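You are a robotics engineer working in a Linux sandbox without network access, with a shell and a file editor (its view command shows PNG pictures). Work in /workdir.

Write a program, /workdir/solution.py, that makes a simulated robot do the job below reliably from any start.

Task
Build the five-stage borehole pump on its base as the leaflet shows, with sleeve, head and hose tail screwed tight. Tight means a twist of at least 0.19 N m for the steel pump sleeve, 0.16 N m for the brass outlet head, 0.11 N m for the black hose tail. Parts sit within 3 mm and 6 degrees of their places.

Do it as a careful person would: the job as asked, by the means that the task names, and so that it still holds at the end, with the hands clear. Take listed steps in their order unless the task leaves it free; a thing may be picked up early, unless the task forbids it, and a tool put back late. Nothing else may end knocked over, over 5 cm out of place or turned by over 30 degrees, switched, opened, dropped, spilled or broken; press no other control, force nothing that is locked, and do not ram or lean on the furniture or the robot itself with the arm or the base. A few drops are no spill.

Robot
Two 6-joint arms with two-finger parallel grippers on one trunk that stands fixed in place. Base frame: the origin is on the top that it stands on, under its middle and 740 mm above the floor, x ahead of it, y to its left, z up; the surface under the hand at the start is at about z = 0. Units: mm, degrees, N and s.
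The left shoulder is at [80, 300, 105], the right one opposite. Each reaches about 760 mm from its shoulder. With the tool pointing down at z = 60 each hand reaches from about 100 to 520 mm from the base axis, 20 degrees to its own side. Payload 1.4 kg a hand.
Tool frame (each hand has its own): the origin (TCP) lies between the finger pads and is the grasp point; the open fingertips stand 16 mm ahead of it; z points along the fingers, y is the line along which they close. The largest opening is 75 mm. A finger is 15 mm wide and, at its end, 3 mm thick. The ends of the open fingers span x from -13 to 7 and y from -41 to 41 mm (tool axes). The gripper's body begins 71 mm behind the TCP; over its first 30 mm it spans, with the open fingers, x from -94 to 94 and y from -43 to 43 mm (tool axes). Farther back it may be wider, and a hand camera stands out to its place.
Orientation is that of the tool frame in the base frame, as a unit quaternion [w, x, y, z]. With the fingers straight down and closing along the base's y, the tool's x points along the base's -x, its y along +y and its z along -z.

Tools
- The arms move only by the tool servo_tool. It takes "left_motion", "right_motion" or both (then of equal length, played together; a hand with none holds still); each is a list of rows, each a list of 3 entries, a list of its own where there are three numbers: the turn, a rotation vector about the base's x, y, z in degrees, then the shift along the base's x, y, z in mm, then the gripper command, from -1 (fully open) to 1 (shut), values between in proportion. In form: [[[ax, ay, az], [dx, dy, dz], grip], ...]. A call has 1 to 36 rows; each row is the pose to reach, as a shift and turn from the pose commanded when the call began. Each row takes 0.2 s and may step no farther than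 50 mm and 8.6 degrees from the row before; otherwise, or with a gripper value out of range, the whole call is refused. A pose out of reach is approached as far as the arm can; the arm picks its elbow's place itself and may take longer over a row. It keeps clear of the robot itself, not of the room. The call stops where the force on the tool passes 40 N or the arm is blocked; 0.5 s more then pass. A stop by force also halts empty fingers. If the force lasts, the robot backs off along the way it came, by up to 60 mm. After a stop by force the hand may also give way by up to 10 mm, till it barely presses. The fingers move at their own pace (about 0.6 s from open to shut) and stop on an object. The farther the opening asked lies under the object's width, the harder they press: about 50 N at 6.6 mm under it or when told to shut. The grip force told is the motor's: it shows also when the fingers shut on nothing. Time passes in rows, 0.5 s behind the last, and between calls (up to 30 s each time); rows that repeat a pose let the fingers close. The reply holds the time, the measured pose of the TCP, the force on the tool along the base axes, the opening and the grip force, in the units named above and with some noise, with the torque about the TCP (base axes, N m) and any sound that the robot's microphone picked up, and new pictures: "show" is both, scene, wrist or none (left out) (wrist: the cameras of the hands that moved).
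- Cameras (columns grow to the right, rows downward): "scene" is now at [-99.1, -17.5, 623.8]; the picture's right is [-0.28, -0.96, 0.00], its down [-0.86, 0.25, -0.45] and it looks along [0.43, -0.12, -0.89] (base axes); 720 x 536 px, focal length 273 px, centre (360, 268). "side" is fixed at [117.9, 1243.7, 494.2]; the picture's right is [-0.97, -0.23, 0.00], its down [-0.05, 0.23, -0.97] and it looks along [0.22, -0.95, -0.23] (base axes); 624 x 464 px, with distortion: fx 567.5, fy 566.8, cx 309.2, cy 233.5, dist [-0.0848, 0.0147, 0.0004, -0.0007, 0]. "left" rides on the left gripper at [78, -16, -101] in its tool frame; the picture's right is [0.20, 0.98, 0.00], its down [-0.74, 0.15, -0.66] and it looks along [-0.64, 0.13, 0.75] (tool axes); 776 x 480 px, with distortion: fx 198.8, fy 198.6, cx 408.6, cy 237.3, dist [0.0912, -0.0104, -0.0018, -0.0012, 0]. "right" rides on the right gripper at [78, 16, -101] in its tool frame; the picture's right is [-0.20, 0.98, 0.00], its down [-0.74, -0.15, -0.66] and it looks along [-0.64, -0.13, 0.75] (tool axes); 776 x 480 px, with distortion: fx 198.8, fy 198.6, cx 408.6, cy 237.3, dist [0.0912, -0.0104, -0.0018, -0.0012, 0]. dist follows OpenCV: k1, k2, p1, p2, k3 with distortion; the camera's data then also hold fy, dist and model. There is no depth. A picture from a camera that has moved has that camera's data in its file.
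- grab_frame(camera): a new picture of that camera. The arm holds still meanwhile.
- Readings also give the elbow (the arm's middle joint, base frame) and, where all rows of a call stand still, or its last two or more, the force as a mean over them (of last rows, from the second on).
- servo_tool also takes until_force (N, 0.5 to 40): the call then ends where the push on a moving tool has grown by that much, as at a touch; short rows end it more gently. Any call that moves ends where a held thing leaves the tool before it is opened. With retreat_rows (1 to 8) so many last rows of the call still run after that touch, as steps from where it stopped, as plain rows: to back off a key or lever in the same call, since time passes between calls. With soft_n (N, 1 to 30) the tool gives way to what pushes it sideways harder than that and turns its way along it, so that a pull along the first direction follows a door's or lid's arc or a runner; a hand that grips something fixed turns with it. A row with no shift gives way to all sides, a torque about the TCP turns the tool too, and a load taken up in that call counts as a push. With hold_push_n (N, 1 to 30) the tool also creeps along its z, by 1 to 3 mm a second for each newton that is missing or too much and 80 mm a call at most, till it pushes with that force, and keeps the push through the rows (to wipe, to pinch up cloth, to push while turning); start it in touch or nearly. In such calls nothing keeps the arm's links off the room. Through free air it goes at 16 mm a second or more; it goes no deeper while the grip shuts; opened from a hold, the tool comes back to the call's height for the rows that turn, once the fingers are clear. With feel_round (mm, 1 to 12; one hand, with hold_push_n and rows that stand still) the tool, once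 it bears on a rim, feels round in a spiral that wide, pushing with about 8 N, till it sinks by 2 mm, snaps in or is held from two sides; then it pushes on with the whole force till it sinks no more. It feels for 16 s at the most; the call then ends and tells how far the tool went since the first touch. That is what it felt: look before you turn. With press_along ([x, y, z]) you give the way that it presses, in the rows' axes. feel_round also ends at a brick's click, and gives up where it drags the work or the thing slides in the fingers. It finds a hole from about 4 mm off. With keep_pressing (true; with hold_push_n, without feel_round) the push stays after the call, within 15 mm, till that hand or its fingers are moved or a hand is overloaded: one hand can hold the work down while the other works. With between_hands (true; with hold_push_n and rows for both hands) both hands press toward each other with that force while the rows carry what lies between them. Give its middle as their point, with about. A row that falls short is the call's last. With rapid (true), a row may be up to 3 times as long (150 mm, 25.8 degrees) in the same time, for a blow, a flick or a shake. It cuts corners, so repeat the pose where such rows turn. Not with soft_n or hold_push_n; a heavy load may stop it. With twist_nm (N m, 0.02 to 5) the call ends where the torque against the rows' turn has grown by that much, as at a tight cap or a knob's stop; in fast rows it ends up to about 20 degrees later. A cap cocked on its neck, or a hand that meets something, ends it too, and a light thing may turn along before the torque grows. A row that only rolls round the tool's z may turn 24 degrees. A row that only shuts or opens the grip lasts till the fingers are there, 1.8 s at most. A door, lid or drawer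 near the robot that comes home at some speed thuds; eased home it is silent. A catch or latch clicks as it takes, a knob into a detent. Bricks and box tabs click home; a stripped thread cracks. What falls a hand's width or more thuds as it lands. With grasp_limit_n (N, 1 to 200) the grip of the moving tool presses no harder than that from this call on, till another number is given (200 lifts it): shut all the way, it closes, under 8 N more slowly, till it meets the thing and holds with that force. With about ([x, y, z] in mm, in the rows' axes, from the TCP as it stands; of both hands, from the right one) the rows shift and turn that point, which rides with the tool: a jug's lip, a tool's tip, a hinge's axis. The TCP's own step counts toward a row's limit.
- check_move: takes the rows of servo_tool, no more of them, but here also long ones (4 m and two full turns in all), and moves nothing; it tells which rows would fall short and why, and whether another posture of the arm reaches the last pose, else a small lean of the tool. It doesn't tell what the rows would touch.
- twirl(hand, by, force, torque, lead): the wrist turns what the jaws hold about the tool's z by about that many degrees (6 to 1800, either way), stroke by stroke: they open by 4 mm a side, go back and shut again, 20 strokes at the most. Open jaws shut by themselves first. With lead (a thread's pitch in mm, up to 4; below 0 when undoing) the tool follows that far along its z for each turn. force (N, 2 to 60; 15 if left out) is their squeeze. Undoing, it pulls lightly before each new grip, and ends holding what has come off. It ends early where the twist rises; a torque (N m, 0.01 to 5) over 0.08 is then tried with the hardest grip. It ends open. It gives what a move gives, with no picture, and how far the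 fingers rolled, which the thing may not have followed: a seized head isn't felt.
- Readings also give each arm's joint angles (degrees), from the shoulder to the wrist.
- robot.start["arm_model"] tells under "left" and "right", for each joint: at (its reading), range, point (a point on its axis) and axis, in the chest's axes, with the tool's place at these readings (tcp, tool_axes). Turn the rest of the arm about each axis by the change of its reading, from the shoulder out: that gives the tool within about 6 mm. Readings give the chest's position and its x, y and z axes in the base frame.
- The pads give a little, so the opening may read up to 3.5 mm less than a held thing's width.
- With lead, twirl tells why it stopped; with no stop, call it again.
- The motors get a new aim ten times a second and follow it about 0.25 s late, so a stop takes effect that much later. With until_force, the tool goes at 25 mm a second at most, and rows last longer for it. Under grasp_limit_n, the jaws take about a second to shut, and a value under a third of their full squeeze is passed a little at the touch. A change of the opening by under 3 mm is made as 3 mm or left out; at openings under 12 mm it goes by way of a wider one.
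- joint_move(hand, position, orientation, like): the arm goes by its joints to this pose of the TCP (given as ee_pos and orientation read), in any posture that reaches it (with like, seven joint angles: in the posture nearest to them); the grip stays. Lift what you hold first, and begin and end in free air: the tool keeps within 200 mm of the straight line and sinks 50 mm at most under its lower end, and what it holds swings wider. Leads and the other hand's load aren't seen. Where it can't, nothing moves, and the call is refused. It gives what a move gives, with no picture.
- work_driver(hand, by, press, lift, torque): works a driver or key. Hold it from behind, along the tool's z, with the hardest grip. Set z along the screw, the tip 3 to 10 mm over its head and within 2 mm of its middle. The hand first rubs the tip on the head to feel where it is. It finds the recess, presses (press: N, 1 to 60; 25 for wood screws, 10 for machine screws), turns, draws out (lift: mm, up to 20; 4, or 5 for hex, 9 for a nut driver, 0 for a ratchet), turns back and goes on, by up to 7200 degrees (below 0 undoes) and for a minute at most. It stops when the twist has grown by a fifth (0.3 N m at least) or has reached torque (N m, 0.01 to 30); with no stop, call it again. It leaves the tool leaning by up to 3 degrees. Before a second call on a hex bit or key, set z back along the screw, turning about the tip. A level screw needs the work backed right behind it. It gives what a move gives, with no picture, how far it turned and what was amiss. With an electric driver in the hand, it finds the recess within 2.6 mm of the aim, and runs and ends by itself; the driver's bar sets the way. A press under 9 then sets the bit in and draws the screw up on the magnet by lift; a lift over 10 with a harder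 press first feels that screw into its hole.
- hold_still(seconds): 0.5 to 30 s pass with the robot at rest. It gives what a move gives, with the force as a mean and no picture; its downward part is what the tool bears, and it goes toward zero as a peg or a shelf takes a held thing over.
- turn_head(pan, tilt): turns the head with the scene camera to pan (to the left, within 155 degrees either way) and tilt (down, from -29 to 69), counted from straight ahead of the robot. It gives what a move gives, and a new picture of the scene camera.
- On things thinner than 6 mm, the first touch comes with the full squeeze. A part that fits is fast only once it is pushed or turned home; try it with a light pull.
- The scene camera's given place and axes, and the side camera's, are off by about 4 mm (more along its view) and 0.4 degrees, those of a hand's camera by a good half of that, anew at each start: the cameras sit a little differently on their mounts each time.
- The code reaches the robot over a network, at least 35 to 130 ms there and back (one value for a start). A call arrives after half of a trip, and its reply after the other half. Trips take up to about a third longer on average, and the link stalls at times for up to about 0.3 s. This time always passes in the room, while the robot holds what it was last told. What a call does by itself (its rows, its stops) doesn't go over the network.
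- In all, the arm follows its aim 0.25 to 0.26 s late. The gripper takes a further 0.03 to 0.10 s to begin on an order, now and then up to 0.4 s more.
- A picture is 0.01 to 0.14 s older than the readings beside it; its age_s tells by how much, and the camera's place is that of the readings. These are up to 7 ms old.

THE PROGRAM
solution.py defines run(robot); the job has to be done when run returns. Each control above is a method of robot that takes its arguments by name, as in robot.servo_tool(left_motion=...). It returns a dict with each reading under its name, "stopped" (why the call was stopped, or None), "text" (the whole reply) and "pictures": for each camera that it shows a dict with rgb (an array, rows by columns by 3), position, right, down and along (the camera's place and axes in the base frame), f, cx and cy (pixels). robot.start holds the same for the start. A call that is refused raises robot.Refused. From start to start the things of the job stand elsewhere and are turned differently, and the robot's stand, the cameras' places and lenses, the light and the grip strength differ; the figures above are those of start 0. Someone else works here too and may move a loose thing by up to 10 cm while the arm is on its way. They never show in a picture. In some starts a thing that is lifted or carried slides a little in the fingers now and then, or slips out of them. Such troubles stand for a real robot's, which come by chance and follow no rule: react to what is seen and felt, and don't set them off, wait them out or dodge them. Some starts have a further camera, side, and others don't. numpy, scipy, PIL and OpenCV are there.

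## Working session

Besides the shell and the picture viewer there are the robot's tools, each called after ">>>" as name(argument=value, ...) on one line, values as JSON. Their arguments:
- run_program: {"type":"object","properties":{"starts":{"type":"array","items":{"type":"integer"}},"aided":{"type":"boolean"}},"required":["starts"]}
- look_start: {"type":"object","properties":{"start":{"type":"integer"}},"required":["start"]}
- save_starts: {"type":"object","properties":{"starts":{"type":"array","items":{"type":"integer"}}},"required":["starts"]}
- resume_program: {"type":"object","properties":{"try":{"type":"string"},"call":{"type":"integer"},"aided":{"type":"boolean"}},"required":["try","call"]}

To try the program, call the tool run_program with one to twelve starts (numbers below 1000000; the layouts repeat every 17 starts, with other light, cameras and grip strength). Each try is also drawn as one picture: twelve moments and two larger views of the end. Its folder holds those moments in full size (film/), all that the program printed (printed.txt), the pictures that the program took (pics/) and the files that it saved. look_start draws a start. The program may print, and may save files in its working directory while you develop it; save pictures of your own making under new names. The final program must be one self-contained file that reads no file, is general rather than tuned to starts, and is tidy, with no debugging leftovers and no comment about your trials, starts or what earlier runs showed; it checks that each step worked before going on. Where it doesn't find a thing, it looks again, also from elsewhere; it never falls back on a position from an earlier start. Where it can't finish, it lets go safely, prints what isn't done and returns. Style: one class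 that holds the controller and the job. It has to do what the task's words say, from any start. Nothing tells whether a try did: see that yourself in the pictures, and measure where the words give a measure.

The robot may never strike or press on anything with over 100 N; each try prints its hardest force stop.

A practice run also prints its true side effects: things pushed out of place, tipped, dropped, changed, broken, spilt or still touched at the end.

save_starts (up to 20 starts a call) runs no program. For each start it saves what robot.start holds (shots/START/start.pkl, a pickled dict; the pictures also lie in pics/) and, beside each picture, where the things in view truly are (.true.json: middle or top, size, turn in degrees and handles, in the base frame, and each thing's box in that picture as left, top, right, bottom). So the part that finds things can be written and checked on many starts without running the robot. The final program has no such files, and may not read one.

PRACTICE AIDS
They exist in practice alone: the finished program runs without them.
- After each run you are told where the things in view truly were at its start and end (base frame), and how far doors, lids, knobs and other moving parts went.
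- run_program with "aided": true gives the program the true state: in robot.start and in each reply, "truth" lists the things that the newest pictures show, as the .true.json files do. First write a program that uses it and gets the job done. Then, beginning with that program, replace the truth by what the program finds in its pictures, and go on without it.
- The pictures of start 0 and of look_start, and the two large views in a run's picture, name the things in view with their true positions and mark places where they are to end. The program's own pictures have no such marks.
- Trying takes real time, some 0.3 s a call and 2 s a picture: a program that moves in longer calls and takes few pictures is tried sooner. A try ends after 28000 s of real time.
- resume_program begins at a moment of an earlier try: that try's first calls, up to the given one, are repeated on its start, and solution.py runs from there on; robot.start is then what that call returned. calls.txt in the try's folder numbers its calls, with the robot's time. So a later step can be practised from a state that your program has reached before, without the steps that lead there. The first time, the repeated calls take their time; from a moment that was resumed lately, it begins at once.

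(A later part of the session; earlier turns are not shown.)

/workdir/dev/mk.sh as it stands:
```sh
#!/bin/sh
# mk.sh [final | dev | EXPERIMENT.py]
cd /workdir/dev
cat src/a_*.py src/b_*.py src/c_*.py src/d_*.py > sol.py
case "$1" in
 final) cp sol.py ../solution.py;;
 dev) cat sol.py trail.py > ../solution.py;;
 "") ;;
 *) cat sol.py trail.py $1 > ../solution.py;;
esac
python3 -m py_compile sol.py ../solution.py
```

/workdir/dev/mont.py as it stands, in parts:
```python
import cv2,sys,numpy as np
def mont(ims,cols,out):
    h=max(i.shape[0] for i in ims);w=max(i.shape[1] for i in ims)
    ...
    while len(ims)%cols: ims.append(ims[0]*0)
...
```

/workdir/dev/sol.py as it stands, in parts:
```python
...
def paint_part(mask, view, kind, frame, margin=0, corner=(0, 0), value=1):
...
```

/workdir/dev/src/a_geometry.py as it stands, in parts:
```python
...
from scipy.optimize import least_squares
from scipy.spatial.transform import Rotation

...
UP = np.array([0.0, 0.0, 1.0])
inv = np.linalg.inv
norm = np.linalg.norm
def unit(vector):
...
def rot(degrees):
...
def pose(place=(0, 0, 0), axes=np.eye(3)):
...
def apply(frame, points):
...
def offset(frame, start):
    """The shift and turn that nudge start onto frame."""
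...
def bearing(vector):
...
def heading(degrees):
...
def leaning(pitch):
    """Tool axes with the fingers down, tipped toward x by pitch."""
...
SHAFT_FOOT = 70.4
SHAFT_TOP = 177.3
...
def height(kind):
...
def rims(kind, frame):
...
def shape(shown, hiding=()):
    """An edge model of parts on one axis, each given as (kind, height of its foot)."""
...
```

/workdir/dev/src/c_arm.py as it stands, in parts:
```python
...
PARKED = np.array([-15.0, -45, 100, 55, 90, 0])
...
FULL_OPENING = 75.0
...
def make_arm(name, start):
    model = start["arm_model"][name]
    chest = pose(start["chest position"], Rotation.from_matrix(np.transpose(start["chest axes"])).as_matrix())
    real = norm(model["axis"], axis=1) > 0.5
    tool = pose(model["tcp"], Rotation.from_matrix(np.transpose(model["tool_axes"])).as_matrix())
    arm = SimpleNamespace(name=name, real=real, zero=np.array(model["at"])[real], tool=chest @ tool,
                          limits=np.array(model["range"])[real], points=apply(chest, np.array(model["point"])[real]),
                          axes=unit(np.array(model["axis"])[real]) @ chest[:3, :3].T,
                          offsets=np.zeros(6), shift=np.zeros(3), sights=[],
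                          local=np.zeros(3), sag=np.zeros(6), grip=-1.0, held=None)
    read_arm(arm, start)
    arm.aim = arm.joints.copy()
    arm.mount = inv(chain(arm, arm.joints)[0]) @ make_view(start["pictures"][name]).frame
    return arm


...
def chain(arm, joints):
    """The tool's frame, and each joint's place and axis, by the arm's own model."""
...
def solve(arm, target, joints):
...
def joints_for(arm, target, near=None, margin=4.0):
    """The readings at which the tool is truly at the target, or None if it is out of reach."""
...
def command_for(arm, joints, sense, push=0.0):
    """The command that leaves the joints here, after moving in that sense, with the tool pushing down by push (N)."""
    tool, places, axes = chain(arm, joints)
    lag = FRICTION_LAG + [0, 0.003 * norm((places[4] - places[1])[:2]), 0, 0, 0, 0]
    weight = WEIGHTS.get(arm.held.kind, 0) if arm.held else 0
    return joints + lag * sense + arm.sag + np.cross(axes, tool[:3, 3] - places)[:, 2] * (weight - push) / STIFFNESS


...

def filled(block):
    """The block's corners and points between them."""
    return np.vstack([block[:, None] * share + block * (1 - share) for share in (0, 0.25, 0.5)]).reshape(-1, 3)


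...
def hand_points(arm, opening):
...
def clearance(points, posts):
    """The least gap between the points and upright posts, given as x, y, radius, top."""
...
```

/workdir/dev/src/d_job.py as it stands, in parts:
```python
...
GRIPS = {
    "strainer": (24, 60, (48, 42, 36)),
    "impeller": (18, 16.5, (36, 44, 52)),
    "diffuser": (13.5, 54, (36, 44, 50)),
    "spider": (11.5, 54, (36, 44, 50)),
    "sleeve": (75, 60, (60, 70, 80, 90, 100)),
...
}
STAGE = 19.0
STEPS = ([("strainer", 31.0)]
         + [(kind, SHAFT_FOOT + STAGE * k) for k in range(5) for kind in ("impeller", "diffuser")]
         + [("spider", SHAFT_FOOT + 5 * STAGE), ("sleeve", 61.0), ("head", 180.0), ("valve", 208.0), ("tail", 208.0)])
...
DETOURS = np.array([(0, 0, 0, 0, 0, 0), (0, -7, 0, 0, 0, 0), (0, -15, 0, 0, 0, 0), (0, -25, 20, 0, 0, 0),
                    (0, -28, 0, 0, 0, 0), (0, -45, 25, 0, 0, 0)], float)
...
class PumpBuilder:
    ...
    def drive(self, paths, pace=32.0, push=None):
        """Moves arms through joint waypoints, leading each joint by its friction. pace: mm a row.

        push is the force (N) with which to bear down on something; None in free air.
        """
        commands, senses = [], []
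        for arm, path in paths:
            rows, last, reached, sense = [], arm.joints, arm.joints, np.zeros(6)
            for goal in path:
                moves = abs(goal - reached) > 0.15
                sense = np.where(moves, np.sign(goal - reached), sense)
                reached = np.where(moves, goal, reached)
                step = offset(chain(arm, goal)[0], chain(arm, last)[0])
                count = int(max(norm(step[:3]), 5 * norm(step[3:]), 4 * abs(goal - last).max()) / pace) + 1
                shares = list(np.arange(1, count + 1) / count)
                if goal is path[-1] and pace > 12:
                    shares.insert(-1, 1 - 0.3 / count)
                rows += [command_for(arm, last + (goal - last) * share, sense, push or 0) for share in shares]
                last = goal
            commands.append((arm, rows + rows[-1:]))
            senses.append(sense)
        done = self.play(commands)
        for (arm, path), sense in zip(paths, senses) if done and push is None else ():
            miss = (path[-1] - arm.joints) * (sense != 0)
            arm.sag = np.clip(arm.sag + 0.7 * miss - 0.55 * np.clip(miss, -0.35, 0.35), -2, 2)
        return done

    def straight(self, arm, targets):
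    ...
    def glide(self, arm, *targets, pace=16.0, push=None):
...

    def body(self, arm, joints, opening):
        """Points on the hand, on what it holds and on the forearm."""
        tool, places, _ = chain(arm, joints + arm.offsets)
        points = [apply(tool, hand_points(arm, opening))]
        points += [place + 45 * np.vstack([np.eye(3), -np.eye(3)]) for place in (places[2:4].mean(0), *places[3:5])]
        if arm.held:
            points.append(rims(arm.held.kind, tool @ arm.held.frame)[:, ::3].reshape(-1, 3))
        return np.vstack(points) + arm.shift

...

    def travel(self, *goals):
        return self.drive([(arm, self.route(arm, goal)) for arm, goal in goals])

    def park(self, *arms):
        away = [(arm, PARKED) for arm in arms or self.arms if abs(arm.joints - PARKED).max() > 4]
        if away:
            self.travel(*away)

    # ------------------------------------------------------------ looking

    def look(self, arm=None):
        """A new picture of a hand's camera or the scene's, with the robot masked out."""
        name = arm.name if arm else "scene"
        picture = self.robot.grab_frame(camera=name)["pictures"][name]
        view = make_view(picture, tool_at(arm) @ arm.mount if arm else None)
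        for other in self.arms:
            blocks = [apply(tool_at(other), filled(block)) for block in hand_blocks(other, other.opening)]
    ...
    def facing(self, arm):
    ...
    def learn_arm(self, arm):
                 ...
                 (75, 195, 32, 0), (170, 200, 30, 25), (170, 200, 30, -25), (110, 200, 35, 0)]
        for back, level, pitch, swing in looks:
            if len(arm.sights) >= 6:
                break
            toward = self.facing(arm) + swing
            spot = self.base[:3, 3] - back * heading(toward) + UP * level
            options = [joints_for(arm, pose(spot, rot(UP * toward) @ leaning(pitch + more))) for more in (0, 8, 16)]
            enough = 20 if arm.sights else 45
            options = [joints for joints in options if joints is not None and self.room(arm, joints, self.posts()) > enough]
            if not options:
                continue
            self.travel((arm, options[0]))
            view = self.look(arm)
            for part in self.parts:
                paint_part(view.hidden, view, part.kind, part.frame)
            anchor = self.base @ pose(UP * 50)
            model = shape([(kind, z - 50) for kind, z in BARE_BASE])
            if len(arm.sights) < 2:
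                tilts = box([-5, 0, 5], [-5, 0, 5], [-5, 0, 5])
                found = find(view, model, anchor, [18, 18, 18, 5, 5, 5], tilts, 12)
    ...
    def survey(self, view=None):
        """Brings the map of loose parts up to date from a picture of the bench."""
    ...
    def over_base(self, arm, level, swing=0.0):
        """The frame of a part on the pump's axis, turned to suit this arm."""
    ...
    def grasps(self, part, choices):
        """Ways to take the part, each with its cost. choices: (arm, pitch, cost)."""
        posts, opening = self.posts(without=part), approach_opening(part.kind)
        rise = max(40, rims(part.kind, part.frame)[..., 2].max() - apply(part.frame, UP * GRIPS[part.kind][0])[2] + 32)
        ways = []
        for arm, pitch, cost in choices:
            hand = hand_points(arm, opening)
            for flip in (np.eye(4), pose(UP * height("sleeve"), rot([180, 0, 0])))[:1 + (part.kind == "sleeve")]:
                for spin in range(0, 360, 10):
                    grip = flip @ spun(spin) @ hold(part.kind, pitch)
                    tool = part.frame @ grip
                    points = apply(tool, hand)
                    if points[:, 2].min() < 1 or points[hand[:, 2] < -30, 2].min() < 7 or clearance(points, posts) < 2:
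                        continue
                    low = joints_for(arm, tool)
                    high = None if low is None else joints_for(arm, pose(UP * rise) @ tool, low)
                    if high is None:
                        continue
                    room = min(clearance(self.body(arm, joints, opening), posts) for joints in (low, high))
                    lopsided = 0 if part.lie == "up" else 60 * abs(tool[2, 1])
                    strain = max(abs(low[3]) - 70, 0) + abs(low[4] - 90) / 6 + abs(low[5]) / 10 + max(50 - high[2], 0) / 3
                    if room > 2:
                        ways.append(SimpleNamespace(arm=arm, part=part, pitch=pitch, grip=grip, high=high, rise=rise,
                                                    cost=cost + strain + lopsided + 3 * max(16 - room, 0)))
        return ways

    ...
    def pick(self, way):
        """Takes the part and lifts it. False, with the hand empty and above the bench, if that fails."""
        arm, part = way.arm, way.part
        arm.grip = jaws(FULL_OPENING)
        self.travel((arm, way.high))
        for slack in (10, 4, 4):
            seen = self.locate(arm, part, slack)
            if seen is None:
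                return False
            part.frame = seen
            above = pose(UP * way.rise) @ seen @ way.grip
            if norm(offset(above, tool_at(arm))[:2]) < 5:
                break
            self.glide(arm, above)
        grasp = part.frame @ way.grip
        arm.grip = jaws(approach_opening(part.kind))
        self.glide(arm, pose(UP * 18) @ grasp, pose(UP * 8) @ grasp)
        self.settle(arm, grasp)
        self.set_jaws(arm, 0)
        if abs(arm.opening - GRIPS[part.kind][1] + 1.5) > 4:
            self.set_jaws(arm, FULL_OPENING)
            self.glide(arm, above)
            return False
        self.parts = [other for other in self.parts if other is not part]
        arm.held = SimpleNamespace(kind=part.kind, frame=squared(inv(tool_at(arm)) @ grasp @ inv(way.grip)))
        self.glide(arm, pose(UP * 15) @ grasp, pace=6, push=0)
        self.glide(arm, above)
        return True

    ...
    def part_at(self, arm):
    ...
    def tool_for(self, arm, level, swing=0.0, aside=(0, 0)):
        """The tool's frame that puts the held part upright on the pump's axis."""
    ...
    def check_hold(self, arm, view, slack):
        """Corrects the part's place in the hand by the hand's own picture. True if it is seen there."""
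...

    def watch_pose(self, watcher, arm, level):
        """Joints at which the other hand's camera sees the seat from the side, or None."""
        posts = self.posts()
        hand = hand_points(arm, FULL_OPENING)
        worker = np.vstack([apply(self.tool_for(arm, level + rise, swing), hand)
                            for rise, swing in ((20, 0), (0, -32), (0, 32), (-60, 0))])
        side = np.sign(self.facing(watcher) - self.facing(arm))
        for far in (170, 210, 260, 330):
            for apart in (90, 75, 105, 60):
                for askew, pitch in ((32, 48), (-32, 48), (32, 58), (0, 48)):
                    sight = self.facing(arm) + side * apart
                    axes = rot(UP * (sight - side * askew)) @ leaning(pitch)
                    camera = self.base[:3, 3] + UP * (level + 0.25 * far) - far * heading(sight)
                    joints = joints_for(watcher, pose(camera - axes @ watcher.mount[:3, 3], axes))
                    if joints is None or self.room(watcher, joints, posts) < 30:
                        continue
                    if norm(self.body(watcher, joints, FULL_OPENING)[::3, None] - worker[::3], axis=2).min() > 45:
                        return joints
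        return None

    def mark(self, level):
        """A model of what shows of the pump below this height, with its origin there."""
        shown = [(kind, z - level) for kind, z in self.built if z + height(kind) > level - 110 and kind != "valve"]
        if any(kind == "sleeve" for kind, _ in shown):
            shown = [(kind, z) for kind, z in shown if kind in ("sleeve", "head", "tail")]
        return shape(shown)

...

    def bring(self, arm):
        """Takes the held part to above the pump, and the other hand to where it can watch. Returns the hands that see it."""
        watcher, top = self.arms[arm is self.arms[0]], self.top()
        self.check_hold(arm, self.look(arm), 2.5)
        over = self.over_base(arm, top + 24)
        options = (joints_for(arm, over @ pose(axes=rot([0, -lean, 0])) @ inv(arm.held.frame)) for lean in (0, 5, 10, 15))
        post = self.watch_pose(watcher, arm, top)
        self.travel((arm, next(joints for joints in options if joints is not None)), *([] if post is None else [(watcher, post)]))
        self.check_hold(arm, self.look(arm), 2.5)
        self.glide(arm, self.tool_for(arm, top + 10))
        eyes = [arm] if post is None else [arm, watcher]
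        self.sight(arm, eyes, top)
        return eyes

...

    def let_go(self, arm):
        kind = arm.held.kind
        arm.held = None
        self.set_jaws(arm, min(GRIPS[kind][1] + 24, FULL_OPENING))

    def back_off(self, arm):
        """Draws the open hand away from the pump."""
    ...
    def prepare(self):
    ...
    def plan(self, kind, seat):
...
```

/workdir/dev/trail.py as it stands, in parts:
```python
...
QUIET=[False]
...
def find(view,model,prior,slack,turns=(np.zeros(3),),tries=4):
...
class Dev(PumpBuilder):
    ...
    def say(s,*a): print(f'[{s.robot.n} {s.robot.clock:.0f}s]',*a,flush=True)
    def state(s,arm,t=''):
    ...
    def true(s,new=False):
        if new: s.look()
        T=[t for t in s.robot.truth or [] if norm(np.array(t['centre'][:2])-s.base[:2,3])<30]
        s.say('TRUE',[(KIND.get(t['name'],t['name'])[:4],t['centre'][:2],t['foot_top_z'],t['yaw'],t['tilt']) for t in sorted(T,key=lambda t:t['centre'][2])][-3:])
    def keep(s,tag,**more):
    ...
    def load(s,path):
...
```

```bash
cd /workdir; cut -c1-170 runs/013_start10/out.txt | tail -n +121 | head -12; grep -v "find" runs/013_start2/out.txt | cut -c1-150 | sed 's/TRUE.*(/TRUE (/' | head -90; python3 - <<'E'
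import pickle
L=pickle.load(open('/workdir/runs/013_start10/log.pkl','rb'))
for i,(n,k,o) in enumerate(L['calls'][170:180]):
    print(i+171,n,o['clock'],o['left_ee_pos'],o['left_opening'],o['left_finger_force'],o.get('stopped'),{a:b for a,b in o.items() if 'sound' in a or 'hear' in a})
print(L['calls'][175][2].keys())
E
```

```text
   find 64 v 68 left diffuser 0.7 [ 0.02  0.08 -0.03 -0.07 -0.01  0.05]
   find 65 v 68 left impeller 0.0 [0. 0. 0. 0. 0. 0.]
   find 66 v 69 right diffuser 0.05 [ 0.7   0.67  1.55 -0.03 -0.29  0.  ]
   find 67 v 69 right impeller 0.0 [0. 0. 0. 0. 0. 0.]
[179 284s]   sight False [0. 0. 0.] held [ 8.1  0.  19.4] -36.1
[179 284s] over l [ 119.3 -230.1  183.9] tilt [-8.1  2.9] F [-3.5  3.2 -5.6] [-0.04  0.11 -0.02] o 52.8
[180 284s] TRUE [('impe', [370.0, 80.0], [72.0, 91.0], 35.0, 0), ('diff', [370.0, 81.0], [72.0, 91.0], 69.0, 0), ('impe', [370.0, 80.0], [91.0, 110.0], -87.0, 0)]
[182 290s]   glide l [  84.8 -173.8  184.3] tilt [-7.9  4.9] F [ 1.8 -0.9  1.2] [0.04 0.07 0.11] o 52.8
[184 292s]   glide l [ 131.8 -208.   198.5] tilt [-11.3   2.7] F [-1.9  5.3 -0.8] [-0.48 -0.45 -0.24] o 52.8
[186 298s]   glide l [  87.9 -160.3  162.8] tilt [-6.   4.5] F [ 1.8 -1.2  0.4] [0.01 0.06 0.02] o 52.8
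[188 300s]   glide l [ 147.4 -206.5  207.4] tilt [-10.8   3.8] F [-5.2  6.1  1.6] [-0.8  -0.57 -0.32] o 52.8
[190 308s]   glide l [  50.7 -104.8  116.5] tilt [-3.4  3.7] F [ 1.9 -1.2 -0.3] [ 0.01 -0.01  0.  ] o 52.8
[31 70s] kept prep
[32 70s] == strainer left 42 25 [567. 357.   0.]
[41 87s] picked l [-135.7  408.    35.2] tilt [ 0.4 -0.4] F [-0.2  0.5 -1.7] [ 0.03 -0.03 -0.01] o 58.6
[47 94s]   sight True [-2.2 -3.4 -1.5] held [18.7 -0.  24.7] -42.9
[47 94s] over l [ -1.6  -5.4 186.8] tilt [-1.1  0.1] F [ 1.6 -0.5 -0.1] [0.01 0.   0.01] o 58.6
[49 101s]   glide l [ 0.7 -0.1 75.7] tilt [-0.5 -0.2] F [ 0.5 -0.3  0. ] [-0.01  0.04 -0.04] o 58.6
[51 101s]   sight True [-0.9 -0.7  0.3] held [18.7  0.  24.6] -43.6
[52 103s]   glide l [-0.  -1.7 77. ] tilt [0.  0.1] F [2.1 0.6 1. ] [ 0.07  0.03 -0.03] o 58.6
[53 105s]   glide l [-0.2  0.2 60.6] tilt [-0.2  0.2] F [-3.4 -1.   5.2] [0.01 0.06 0.02] o 58.6
[54 105s] TRUE ('stra', [370.0, -20.0], [60.0, 92.0], 145.0, 1)]
[55 107s]   glide l [-0.  -1.2 59.3] tilt [-0.6  0.1] F [-6.7  0.2 10.4] [-0.06  0.11  0.01] o 58.6
[56 108s]   glide l [-0.  -1.9 58.4] tilt [-1.   0.2] F [-8.7  0.5 12.1] [ 0.01 -0.01  0.  ] o 58.6
[57 108s] TRUE ('stra', [370.0, -20.0], [58.0, 91.0], 145.0, 2)]
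[60 112s] TRUE ('stra', [369.0, -20.0], [32.0, 62.0], 145.0, 0)]
[60 112s] kept 0
[62 116s] == impeller right 36 11 [234. 160.   0.]
[69 136s] picked r [ 23.4 220.8  44.5] tilt [0.3 0. ] F [-0.9 -0.5  0.5] [-0.01 -0.04  0.04] o 15.4
[75 142s]   sight True [ 0.2  2.6 -1.2] held [10.9  0.  25. ] -35.9
[75 142s] over r [ -0.    3.2 187. ] tilt [ 1.5 -0.1] F [2.1 0.4 0.9] [ 0.01 -0.02  0.01] o 15.4
[76 145s]   glide r [  0.7   0.3 182.7] tilt [-0.2  0. ] F [1.8 0.6 0.5] [ 0.03  0.06 -0.05] o 15.4
[78 145s]   sight True [-0.2  3.1 -1.3] held [11.   0.  24.8] -36.0
[79 147s]   glide r [  0.3   0.3 182.6] tilt [-0.1  0.2] F [ 0.7  0.2 -0.2] [ 0.   -0.01  0.02] o 15.4
[80 150s]   glide r [  0.1   0.8 164.8] tilt [-0.3  0. ] F [ 2.  -0.3  0. ] [-0.02  0.05 -0.01] o 15.4
[81 151s]   glide r [  0.2   0.5 162.9] tilt [-1.4  0.2] F [ 0.5 -0.6  3.3] [ 0.    0.   -0.02] o 15.4
[82 151s] TRUE ('impe', [370.0, -20.0], [163.0, 183.0], -164.0, 1)]
[83 153s]   glide r [  0.3   1.2 150.9] tilt [ 0.3 -0.2] F [-1.7  0.9 -2.3] [-0.08 -0.02  0.02] o 15.4
[84 153s] TRUE ('impe', [370.0, -20.0], [151.0, 171.0], -153.0, 1)]
[85 155s]   glide r [  0.5   1.  131.3] tilt [ 0.1 -0. ] F [1.8 0.4 0.7] [ 0.02 -0.03  0.01] o 15.4
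[86 157s]   glide r [  0.8   1.2 101.8] tilt [-0.2  0. ] F [2.  0.3 0.3] [-0.02 -0.02  0.05] o 15.4
[87 158s]   glide r [ 0.7  1.7 84.2] tilt [ 0.1 -0. ] F [ 0.2  0.5 -0.2] [-0.04  0.03  0.  ] o 15.4
[88 160s]   glide r [ 0.7  1.7 71.9] tilt [-0.1 -0.2] F [-2.8  0.1  4. ] [-0.11 -0.32 -0.01] o 15.4
[89 161s]   glide r [ 0.9  1.7 71.7] tilt [-0.2 -0.2] F [-2.7  1.2  8.5] [-0.03 -0.02  0.07] o 15.4
[90 161s] TRUE ('impe', [370.0, -20.0], [72.0, 92.0], -152.0, 1)]
[93 165s] TRUE ('impe', [370.0, -20.0], [72.0, 91.0], -152.0, 0)]
[93 165s] kept 1
[95 169s] == diffuser right 36 11 [ 461. -437.    0.]
[104 189s] picked r [-219.4 -374.2   38.9] tilt [1.5 0.2] F [-0.   0.1 -1.2] [-0.06 -0.    0.01] o 52.7
[110 196s]   sight True [-0.   2.8 -2.5] held [ 8.3  0.  18.7] -35.7
[110 196s] over r [ -0.6   1.6 184.2] tilt [-0.6 -0.1] F [2.  1.  1.3] [-0.02  0.01  0.01] o 52.7
[111 196s] TRUE ('diff', [369.0, -19.0], [186.0,
[112 200s]   glide r [ -0.4  -0.5 129.5] tilt [-0.1  0.3] F [ 1.8 -0.1  0.5] [ 0.01  0.02 -0.02] o 52.7
[113 202s]   glide r [-1.3  0.8 96.6] tilt [0.5 0.3] F [-0.5 -1.1  0.3] [-0.03  0.01 -0.01] o 52.7
[114 204s]   glide r [-0.4  0.4 85.5] tilt [-0.1  0.2] F [-0.1  0.2  0.1] [0.01 0.03 0.02] o 52.7
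[115 205s]   glide r [ 0.6 -0.5 77.5] tilt [-0.5  0.1] F [-6.3 -0.8  8.9] [-0.01 -0.5   0.09] o 52.7
[116 207s]   glide r [ 2.2 -0.1 77.4] tilt [-1.4  0.1] F [-6.4 -0.5 10.1] [ 0.32 -0.43  0.06] o 52.7
[117 207s] TRUE ('diff', [372.0, -21.0], [79.0, 
[120 211s] TRUE ('diff', [370.0, -20.0], [72.0, 
[120 211s] kept 2
[122 214s] == impeller left 36 11 [285.  51.   0.]
[129 232s] picked l [-110.4  -10.3   38.3] tilt [-0.3  0.1] F [-0.1 -0.2 -0.4] [ 0.    0.   -0.05] o 15.4
[135 238s]   sight True [-1.7  0.1 -3.3] held [12.6 -0.  22.8] -35.6
[135 238s] over l [ -1.4  -1.3 186.1] tilt [ 0.6 -0.1] F [ 2.8 -1.   1.9] [-0.    0.06  0.03] o 15.4
[136 241s]   glide l [  0.5   1.3 183.9] tilt [-0.2 -0.1] F [2.  0.1 1.7] [0.04 0.02 0.03] o 15.4
[138 241s]   sight True [-1.5 -2.5 -3. ] held [12.7 -0.  22.8] -35.6
[139 243s]   glide l [  1.1  -0.4 183.8] tilt [-0.4  0.1] F [1.6 0.7 0.8] [-0.02  0.03  0.  ] o 15.4
[140 246s]   glide l [  1.1  -1.6 166.1] tilt [-0.1 -0.3] F [ 2.9 -1.8  0.8] [0.01 0.02 0.03] o 15.4
[141 247s]   glide l [ -0.   -0.4 154.2] tilt [-0.1 -0.1] F [1.1 0.2 1.6] [0.03 0.02 0.03] o 15.4
[142 247s] TRUE ('impe', [370.0, -20.0], [155.0,
[143 247s] TRUE ('impe', [370.0, -20.0], [155.0,
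[144 249s]   glide l [ -0.1  -1.2 150.8] tilt [0.1 0.1] F [ 0.5 -0.1  1.8] [0.01 0.04 0.01] o 15.4
[145 251s]   glide l [ -0.8  -0.9 120.5] tilt [ 0.4 -0. ] F [ 0.9 -0.2  0.5] [-0.    0.06 -0.02] o 15.4
[146 252s]   glide l [ -0.8  -0.6 108.1] tilt [ 0.4 -0.2] F [ 1.1 -0.4  1.7] [-0.    0.06  0.04] o 15.4
[147 254s]   glide l [-1.2 -1.2 91.7] tilt [0.3 0. ] F [ 0.4 -0.4  0.5] [0.02 0.04 0.03] o 15.4
[148 255s]   glide l [-1.3 -1.2 88.2] tilt [0.2 0. ] F [-3.2  0.3  6.3] [-0.01  0.01  0.02] o 15.4
[149 255s] TRUE ('impe', [370.0, -20.0], [91.0, 
[152 259s] TRUE ('impe', [370.0, -20.0], [91.0, 
[152 259s] kept 3
[154 263s] == diffuser right 36 11 [217.  23.   0.]
[161 280s] picked r [-81.1 132.9  39.7] tilt [0.5 0.3] F [ 0.2 -0.3 -0.8] [-0.01 -0.02 -0.01] o 52.9
[167 286s]   sight True [-0.4  3.3 -2.7] held [ 8.3  0.  18.1] -35.2
[167 286s] over r [ -1.1   3.3 184. ] tilt [-0.4 -0.1] F [2.  0.2 0.4] [0.02 0.04 0.  ] o 52.9
[168 286s] TRUE ('diff', [367.0, -18.0], [185.0, 
[169 290s]   glide r [ -1.    1.3 148.6] tilt [ 0.1 -0.1] F [1.3 1.  0.3] [-0.03 -0.03 -0.02] o 52.9
[170 293s]   glide r [ -0.8   1.2 119.3] tilt [0.2 0. ] F [ 1.3 -0.  -0.2] [0.01 0.01 0.02] o 52.9
[171 294s]   glide r [ -0.1   1.5 104.4] tilt [-0.1 -0.1] F [ 0.8 -0.5  0.2] [0.02 0.04 0.  ] o 52.9
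[172 296s]   glide r [ 0.5  2.1 89. ] tilt [-0.2  0. ] F [0.3 0.7 0.4] [-0.01  0.06 -0.01] o 52.9
[173 296s]   glide r [ 1.5  1.6 88.6] tilt [-0.6 -0.1] F [-2.1  1.   7.7] [-0.09  0.15 -0.03] o 52.9
[174 296s] TRUE ('diff', [371.0, -19.0], [91.0, 1
[177 300s] TRUE ('diff', [371.0, -19.0], [91.0, 1
[177 300s] kept 4
real 299 cpu 73
171 servo_tool 277.4 [320.9, -215.0, 18.6] 52.8 51.1 None {}
172 servo_tool 278.8 [320.2, -214.2, 34.8] 52.8 50.4 None {}
173 servo_tool 280.2 [318.9, -213.9, 56.1] 52.8 51.5 None {}Traceback (most recent call last):
  File "<stdin>", line 4, in <module>
KeyError: 'clock'
```

```bash
cd /workdir; python3 - <<'E'
import pickle,numpy as np
L=pickle.load(open('/workdir/runs/013_start10/log.pkl','rb'))
for i,(n,k,o) in enumerate(L['calls'][173:179]):
    if n=='servo_tool': print(i+174,n,o['clock'],o['left_ee_pos'],o['right_ee_pos'],o['left_joint angles'],o['right_joint angles'],o['left_force'],o['right_force'],o.get('stopped'),len(k['left_motion']),np.round(k['left_motion'][-1][1]))
print([k for k in L['calls'][174][2].keys() if 'left' not in k and 'right' not in k])
E
sed -n '175,176p' runs/013_start10/calls.txt | cut -c1-300; python3 -c "
import cv2
im=cv2.imread('/workdir/runs/013_start10/film.png');cv2.imwrite('/workdir/pics/a.png',im[400:])"
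```

```text
175 servo_tool 282.8 [341.2, -162.8, 191.4] [354.7, -239.5, 320.4] [58.0, 37.1, 0.0, 46.8, 55.0, 87.0, -3.1] [14.5, -28.9, 0.0, 101.0, 45.1, 98.1, 10.7] [1.9, -2.4, 0.3] [0.7, 0.0, 0.4] None 18 [ 49. 317. 166.]
177 servo_tool 283.9 [339.6, -158.0, 192.2] [356.3, -236.7, 317.5] [58.1, 37.2, 0.0, 45.9, 56.8, 87.5, -3.0] [14.7, -28.4, 0.0, 101.0, 45.1, 97.7, 11.1] [-1.1, 4.6, -5.6] [-1.9, -3.7, 4.7] None 29 [ -7.  21. -19.]
['stopped', 'clock', 'chest position', 'chest axes', 'head pan, tilt', 'truth']
175 282.8 s servo_tool
176 282.9 s grab_frame
```

View /workdir/pics/a.png

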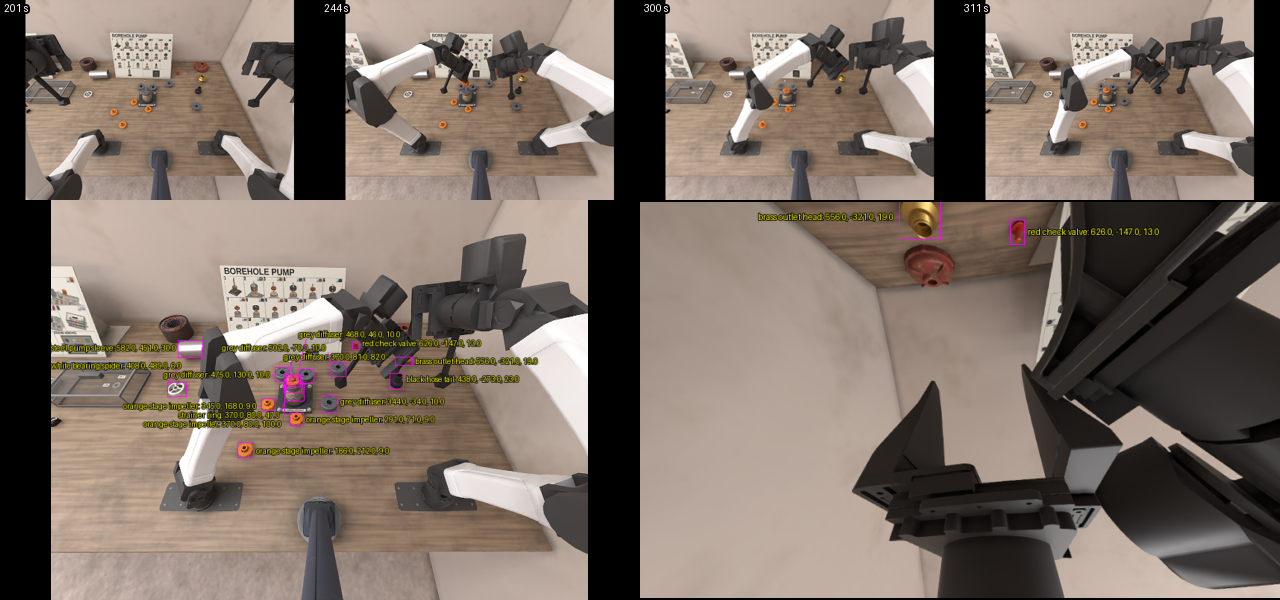

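```bash
cd /workdir/dev; sed -n '/\[129 /,/\[138 /p' ../runs/013_start2/out.txt | grep find | cut -c1-100; N=$(sed -n '/\[129 /,/\[138 /p' ../runs/013_start2/out.txt | grep find | awk '{print "f"$2}' | tail -n 8 | tr '\n' ' '); python3 show.py 013_start2 4 420 $N
```

```text
   find 48 v 51 left impeller 0.75 [ 0.13  0.06 -1.13  0.11 -1.22 -0.08]
   find 49 v 52 left impeller 0.69 [-0.44  0.08  0.87  0.09 -0.23 -0.06]
   find 50 v 53 left impeller 0.7 [-0.08  0.1   0.14  0.1  -0.04 -0.07]
   find 51 v 53 left diffuser 0.69 [ 0.6  -0.96  2.91 -0.05 -0.04 -0.  ]
   find 52 v 54 right impeller 0.68 [-0.29  1.22 -5.02  1.75 -0.01 -0.  ]
   find 53 v 54 right diffuser 0.6 [-0.91 -1.89 -0.81 -0.44  0.54  0.  ]
   find 54 v 55 left impeller 0.7 [ 0.25  0.11 -0.16  0.12 -0.82 -0.08]
   find 55 v 55 left diffuser 0.68 [ 1.41  2.27 -0.33  0.    0.11 -0.  ]
   find 56 v 56 right impeller 0.7 [-0.26 -0.87 -1.58  1.64 -0.19  0.  ]
   find 57 v 56 right diffuser 0.58 [-0.91 -1.25 -1.02 -0.45  0.51  0.  ]
```

View /workdir/pics/a.png

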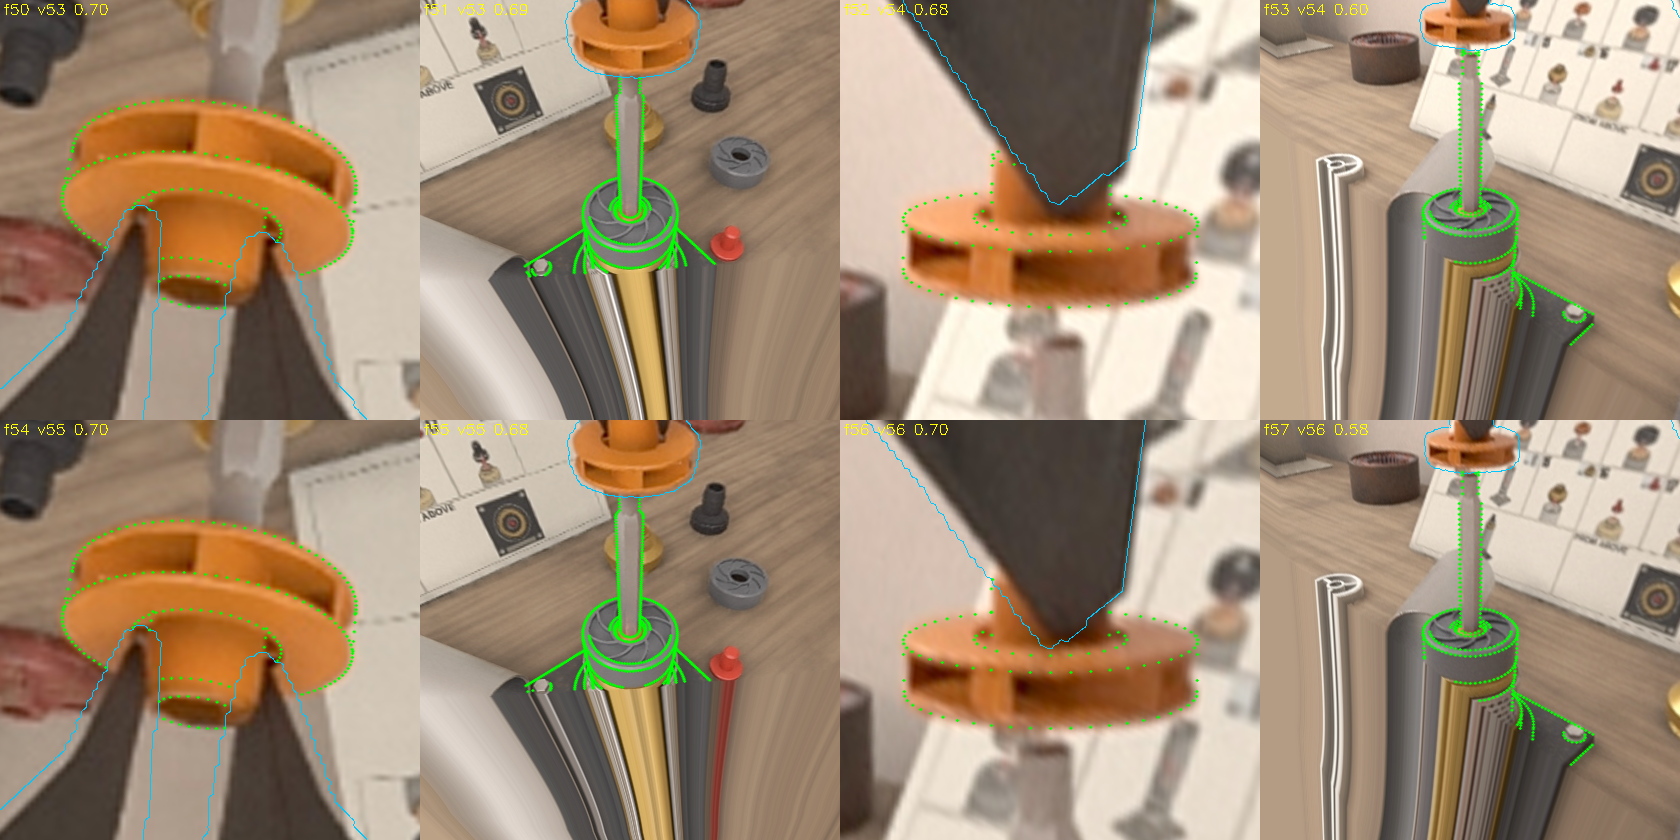

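```bash
cd /workdir/dev
python3 - <<'E'
p='src/c_arm.py';s=open(p).read()
s=s.replace("local=np.zeros(3), sag=np.zeros(6), grip","local=np.zeros(3), grip")
s=s.replace("joints + lag * sense + arm.sag + np","joints + lag * sense + np")
s=s.replace('''def filled(block):''','''def arm_points(arm, joints, opening):
    """Points on the hand, on what it holds and on the links."""
    tool, places, _ = chain(arm, joints + arm.offsets)
    points = [apply(tool, hand_points(arm, opening))]
    spine = [*np.linspace(places[1], places[2], 3)[1:], *np.linspace(places[2], places[3], 4)[1:], places[4]]
    points += [place + 45 * np.vstack([np.eye(3), -np.eye(3)]) for place in spine]
    if arm.held:
        points.append(rims(arm.held.kind, tool @ arm.held.frame)[:, ::3].reshape(-1, 3))
    return np.vstack(points) + arm.shift


def filled(block):''')
open(p,'w').write(s)

p='src/a_geometry.py';s=open(p).read()
s=s.replace("from scipy.spatial.transform","from scipy.spatial import cKDTree\nfrom scipy.spatial.transform")
open(p,'w').write(s)

p='src/d_job.py';s=open(p).read()
s=s.replace('''            miss = (path[-1] - arm.joints) * (sense != 0)
            arm.sag = np.clip(arm.sag + 0.7 * miss - 0.55 * np.clip(miss, -0.35, 0.35), -2, 2)
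        return done
''','''            miss = path[-1] - arm.joints
            if abs(miss).max() > 4:
                arm.aim, done = command_for(arm, arm.joints, 0), False
            else:
                arm.aim = arm.aim - (0.7 * miss - 0.5 * np.clip(miss, -0.35, 0.35)) * (sense != 0)
        return done
''')
a=s.index('    def body(');b=s.index('    def travel(')
s=s[:a]+'''    def other(self, arm):
        return self.arms[arm is self.arms[0]]

    def obstacles(self, arm, without=None):
        other = self.other(arm)
        return self.posts(without), cKDTree(arm_points(other, other.joints, FULL_OPENING))

    def room(self, arm, joints, obstacles, opening=None):
        """The least gap round the arm at these joints."""
        points = arm_points(arm, joints, arm.opening if opening is None else opening)
        posts, other = obstacles
        return min(clearance(points, posts), points[:, 2].min() + 10, other.query(points, distance_upper_bound=90)[0].min() - 25)

    def route(self, arm, goal):
        """The shortest of a few ways to the goal that keeps clear of everything."""
        obstacles, start = self.obstacles(arm), arm.joints
        enough = min(22, self.room(arm, start, obstacles) - 1, self.room(arm, goal, obstacles) - 1)
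        ways = [[start, start + out, goal + back, goal] for out in DETOURS for back in DETOURS]
        ways = [np.clip(way, arm.limits[:, 0] + 1, arm.limits[:, 1] - 1) for way in ways]
        best = (-np.inf, None)
        for way in sorted(ways, key=lambda way: norm(np.diff(way, axis=0), axis=1).sum()):
            least = np.inf
            for first, last in zip(way, way[1:]):
                for joints in np.linspace(first, last, int(abs(last - first).max() / 3) + 2)[1:]:
                    least = min(least, self.room(arm, joints, obstacles))
                    if least <= best[0]:
                        break
            if least > best[0]:
                best = (least, [last for first, last in zip(way, way[1:]) if abs(last - first).max() > 0] or [goal])
            if least >= enough:
                break
        return best[1]

'''+s[b:]
a=s.index('    def travel(');b=s.index('    # ------------------------------------------------------------ looking')
s=s[:a]+'''    def travel(self, arm, goal):
        return self.drive([(arm, self.route(arm, goal))])

    def park(self, *arms):
        for arm in arms or self.arms:
            if abs(arm.joints - PARKED).max() > 4:
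                self.travel(arm, PARKED)

'''+s[b:]
s=s.replace("self.room(arm, joints, self.posts()) > enough","self.room(arm, joints, self.obstacles(arm)) > enough").replace("self.travel((arm, options[0]))","self.travel(arm, options[0])").replace("self.travel((arm, way.high))","self.travel(arm, way.high)")
s=s.replace("            hand = hand_points(arm, opening)\n            for flip","            hand, obstacles = hand_points(arm, opening), self.obstacles(arm, part)\n            for flip")
s=s.replace("min(clearance(self.body(arm, joints, opening), posts) for joints in (low, high))","min(self.room(arm, joints, obstacles, opening) for joints in (low, high))")
s=s.replace('''                    if room > 2:
''','''                    strain += norm(tool[:2, 3] - arm.points[0][:2]) / 40
                    if room > 2:
''')
s=s.replace("min(clearance(points, posts), points[:, 2].min() + 10, other","min(clearance(points, posts), points[:, 2].min() + 15, other")
s=s.replace('''    "impeller": (18, 16.5, (36, 44, 52)),
    "diffuser": (13.5, 54, (36, 44, 50)),
    "spider": (11.5, 54, (36, 44, 50)),''','''    "impeller": (18, 16.5, (40, 34, 48)),
    "diffuser": (14, 54, (42, 36, 48)),
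    "spider": (11, 54, (40, 34, 48)),''').replace('"strainer": (24, 60, (48, 42, 36))','"strainer": (26, 60, (44, 38, 50))')
a=s.index('    def watch_pose(');b=s.index('    def mark(')
s=s[:a]+'''    def watch_pose(self, watcher, arm, level):
        """Joints at which the other hand's camera sees the seat from the side, or None."""
        poses = [joints_for(arm, self.tool_for(arm, level + rise, swing)) for rise, swing in ((20, 0), (0, -34), (0, 34), (-60, 0))]
        worker = np.vstack([arm_points(arm, joints, FULL_OPENING) for joints in [arm.joints] + poses if joints is not None])
        obstacles = self.posts(), cKDTree(worker)
        side = np.sign(self.facing(watcher) - self.facing(arm))
        for far in (170, 210, 260, 330):
            for apart in (90, 75, 105, 60):
                for askew, pitch in ((32, 44), (-32, 44), (32, 56), (0, 44)):
                    sight = self.facing(arm) + side * apart
                    axes = rot(UP * (sight - side * askew)) @ leaning(pitch)
                    camera = self.base[:3, 3] + UP * (level + 0.2 * far) - far * heading(sight)
                    joints = joints_for(watcher, pose(camera - axes @ watcher.mount[:3, 3], axes))
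                    if joints is not None and self.room(watcher, joints, obstacles) > 28:
                        return joints
        return None

'''+s[b:]
a=s.index('    def bring(');b=s.index('    def let_go(')
s=s[:a]+'''    def swing(self, arm):
        """How far the held part is turned about the pump's axis from facing the arm."""
        return bearing(rot(-UP * self.facing(arm)) @ self.part_at(arm)[:3, 0])

    def bring(self, arm):
        """Takes the held part to above the pump, and the other hand to where it can watch. Returns the hands that see it."""
        watcher, top = self.other(arm), self.top()
        self.check_hold(arm, self.look(arm), 2.5)
        over = self.over_base(arm, top + 24)
        options = (joints_for(arm, over @ pose(axes=rot([0, -lean, 0])) @ inv(arm.held.frame)) for lean in (0, 5, 10, 15))
        self.travel(arm, next(joints for joints in options if joints is not None))
        post = self.watch_pose(watcher, arm, top)
        if post is not None:
            self.travel(watcher, post)
        self.check_hold(arm, self.look(arm), 2.5)
        self.glide(arm, self.tool_for(arm, top + 12))
        eyes = [arm] if post is None else [arm, watcher]
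        self.sight(arm, eyes, top)
        return eyes

    def enter(self, arm, eyes, rim, depth):
        """Pecks with the held part at a rim till its foot gets that far below it."""
        for attempt in range(12):
            aside = 0.3 * max(attempt - 2, 0) * heading(137 * attempt)[:2]
            for _ in range(3):
                self.glide(arm, self.tool_for(arm, rim + 5, aside=aside), pace=5, push=0)
                self.sight(arm, eyes, rim)
                if norm((self.part_at(arm) - self.base)[:2, 3] - aside) < 1.3:
                    break
            self.glide(arm, self.tool_for(arm, rim - depth - 8, aside=aside), pace=3, push=0)
            if self.level(arm) < rim - depth:
                return True
        return False

    def key(self, arm):
        """Turns the impeller to and fro on the shaft's shoulder till it drops onto the hexagon."""
        for swing in (0, 11, 22, 33, 12, -6, -17, -28, -36, -14, 8, 28, 0):
            self.glide(arm, self.tool_for(arm, HEXAGON_TOP - 11, swing), pace=8, push=0)
            if self.level(arm) < HEXAGON_TOP - 5:
                return True
        return False

    def lower(self, arm, seat):
        """Guides the part down to its seat, or as far as the palm clears the shaft. True if it got there."""
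        tool, swing, stalls = self.tool_for(arm, 0), self.swing(arm), 0
        palm = SHAFT_TOP - tool[2, 3] - min(62 / max(-tool[2, 2], 0.1), 86)
        goal, press = (seat, 5) if seat > palm else (palm, 0)
        while self.level(arm) > goal + 2.5 and stalls < 8:
            before = self.level(arm)
            aside = 4 * heading(137 * stalls)[:2] * (stalls > 0)
            self.glide(arm, self.tool_for(arm, max(goal - press, before - 28 + 14 * (stalls > 0)), swing, aside), pace=6, push=0)
            stalls = stalls + 1 if self.level(arm) > before - 3 else 0
        return stalls < 8

    def seated(self, eyes, kind, seat):
        """Where the cameras see the part against its seat, as a shift and a turn, or None if they don't."""
        place = self.base @ pose(UP * seat)
        level = seat + height(kind)
        weight, pull = np.diag(1 / np.array([2, 2, 9, 5, 5, 0.01]) ** 2), np.zeros(6)
        for eye in eyes:
            view = self.look(eye)
            model = shape([(kind, 0)], [(name, z - seat) for name, z in self.built[-2:]])
            part = find(view, model, place, [3, 3, 4, 2, 2, 0.01], tries=8)
            paint_part(view.hidden, view, kind, part.frame, 1)
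            view.field = None
            mark = find(view, self.mark(level), self.base @ pose(UP * level), [3, 3, 3, 0.5, 0.5, 0.01], tries=8)
            if part.score > 0.3 and mark.score > 0.3:
                ray = np.r_[unit(place[:3, 3] - view.frame[:3, 3]), 0, 0, 0]
                spread = inv(part.weight) + inv(mark.weight) + 25 * np.outer(ray, ray) + 0.1 * np.eye(6)
                weight += inv(spread)
                pull += inv(spread) @ offset(part.frame, mark.frame @ pose(-UP * height(kind)))
        return np.linalg.solve(weight, pull) if pull.any() else None

'''+s[b:]
s=s.replace('''STAGE = 19.0''','''STAGE = 19.0
HEXAGON_TOP = 162.5''')
open(p,'w').write(s)
E
cat > x6.py <<'E'
def experiment(s):
    QUIET[0]=True;s.prepare();s.keep('prep')
    for n,(kind,seat) in enumerate(STEPS[:13]):
        for _ in range(3):
            s.verbose=0;s.park();s.survey()
            w=s.plan(kind,seat);a=w.arm;s.say('==',kind,a.name,w.pitch,round(w.cost),w.part.frame[:3,3].round())
            if s.pick(w): break
            s.say('pick failed');s.parts=[p for p in s.parts if p is not w.part]
        else: return
        if kind=='sleeve': s.verbose=1;s.state(a,'picked')
        eyes=s.bring(a);top=s.top();ok=True
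        if kind=='strainer':
            s.glide(a,s.tool_for(a,SHAFT_FOOT+12),pace=10)
            ok=s.enter(a,eyes,SHAFT_FOOT,5)
        elif kind!='diffuser': ok=s.enter(a,eyes,top,5)
        if kind=='impeller': ok=ok and s.key(a)
        ok=ok and s.lower(a,70 if kind=='sleeve' else seat);s.state(a,f'{ok} seat {seat}')
        if not ok or kind=='sleeve': s.true(1);s.keep('stop',arm=a.name);return
        s.let_go(a);s.back_off(a);s.say('seated',s.seated(eyes,kind,seat))
        s.built.append((kind,seat));s.true(0);s.keep(str(n))
E
sed -i "s/key=lambda t:t\['centre'\]\[2\])\]\[-3:\])/key=lambda t:t['centre'][2])][-1:])/" trail.py; ./mk.sh x6.py
```

```text
(no output)
```

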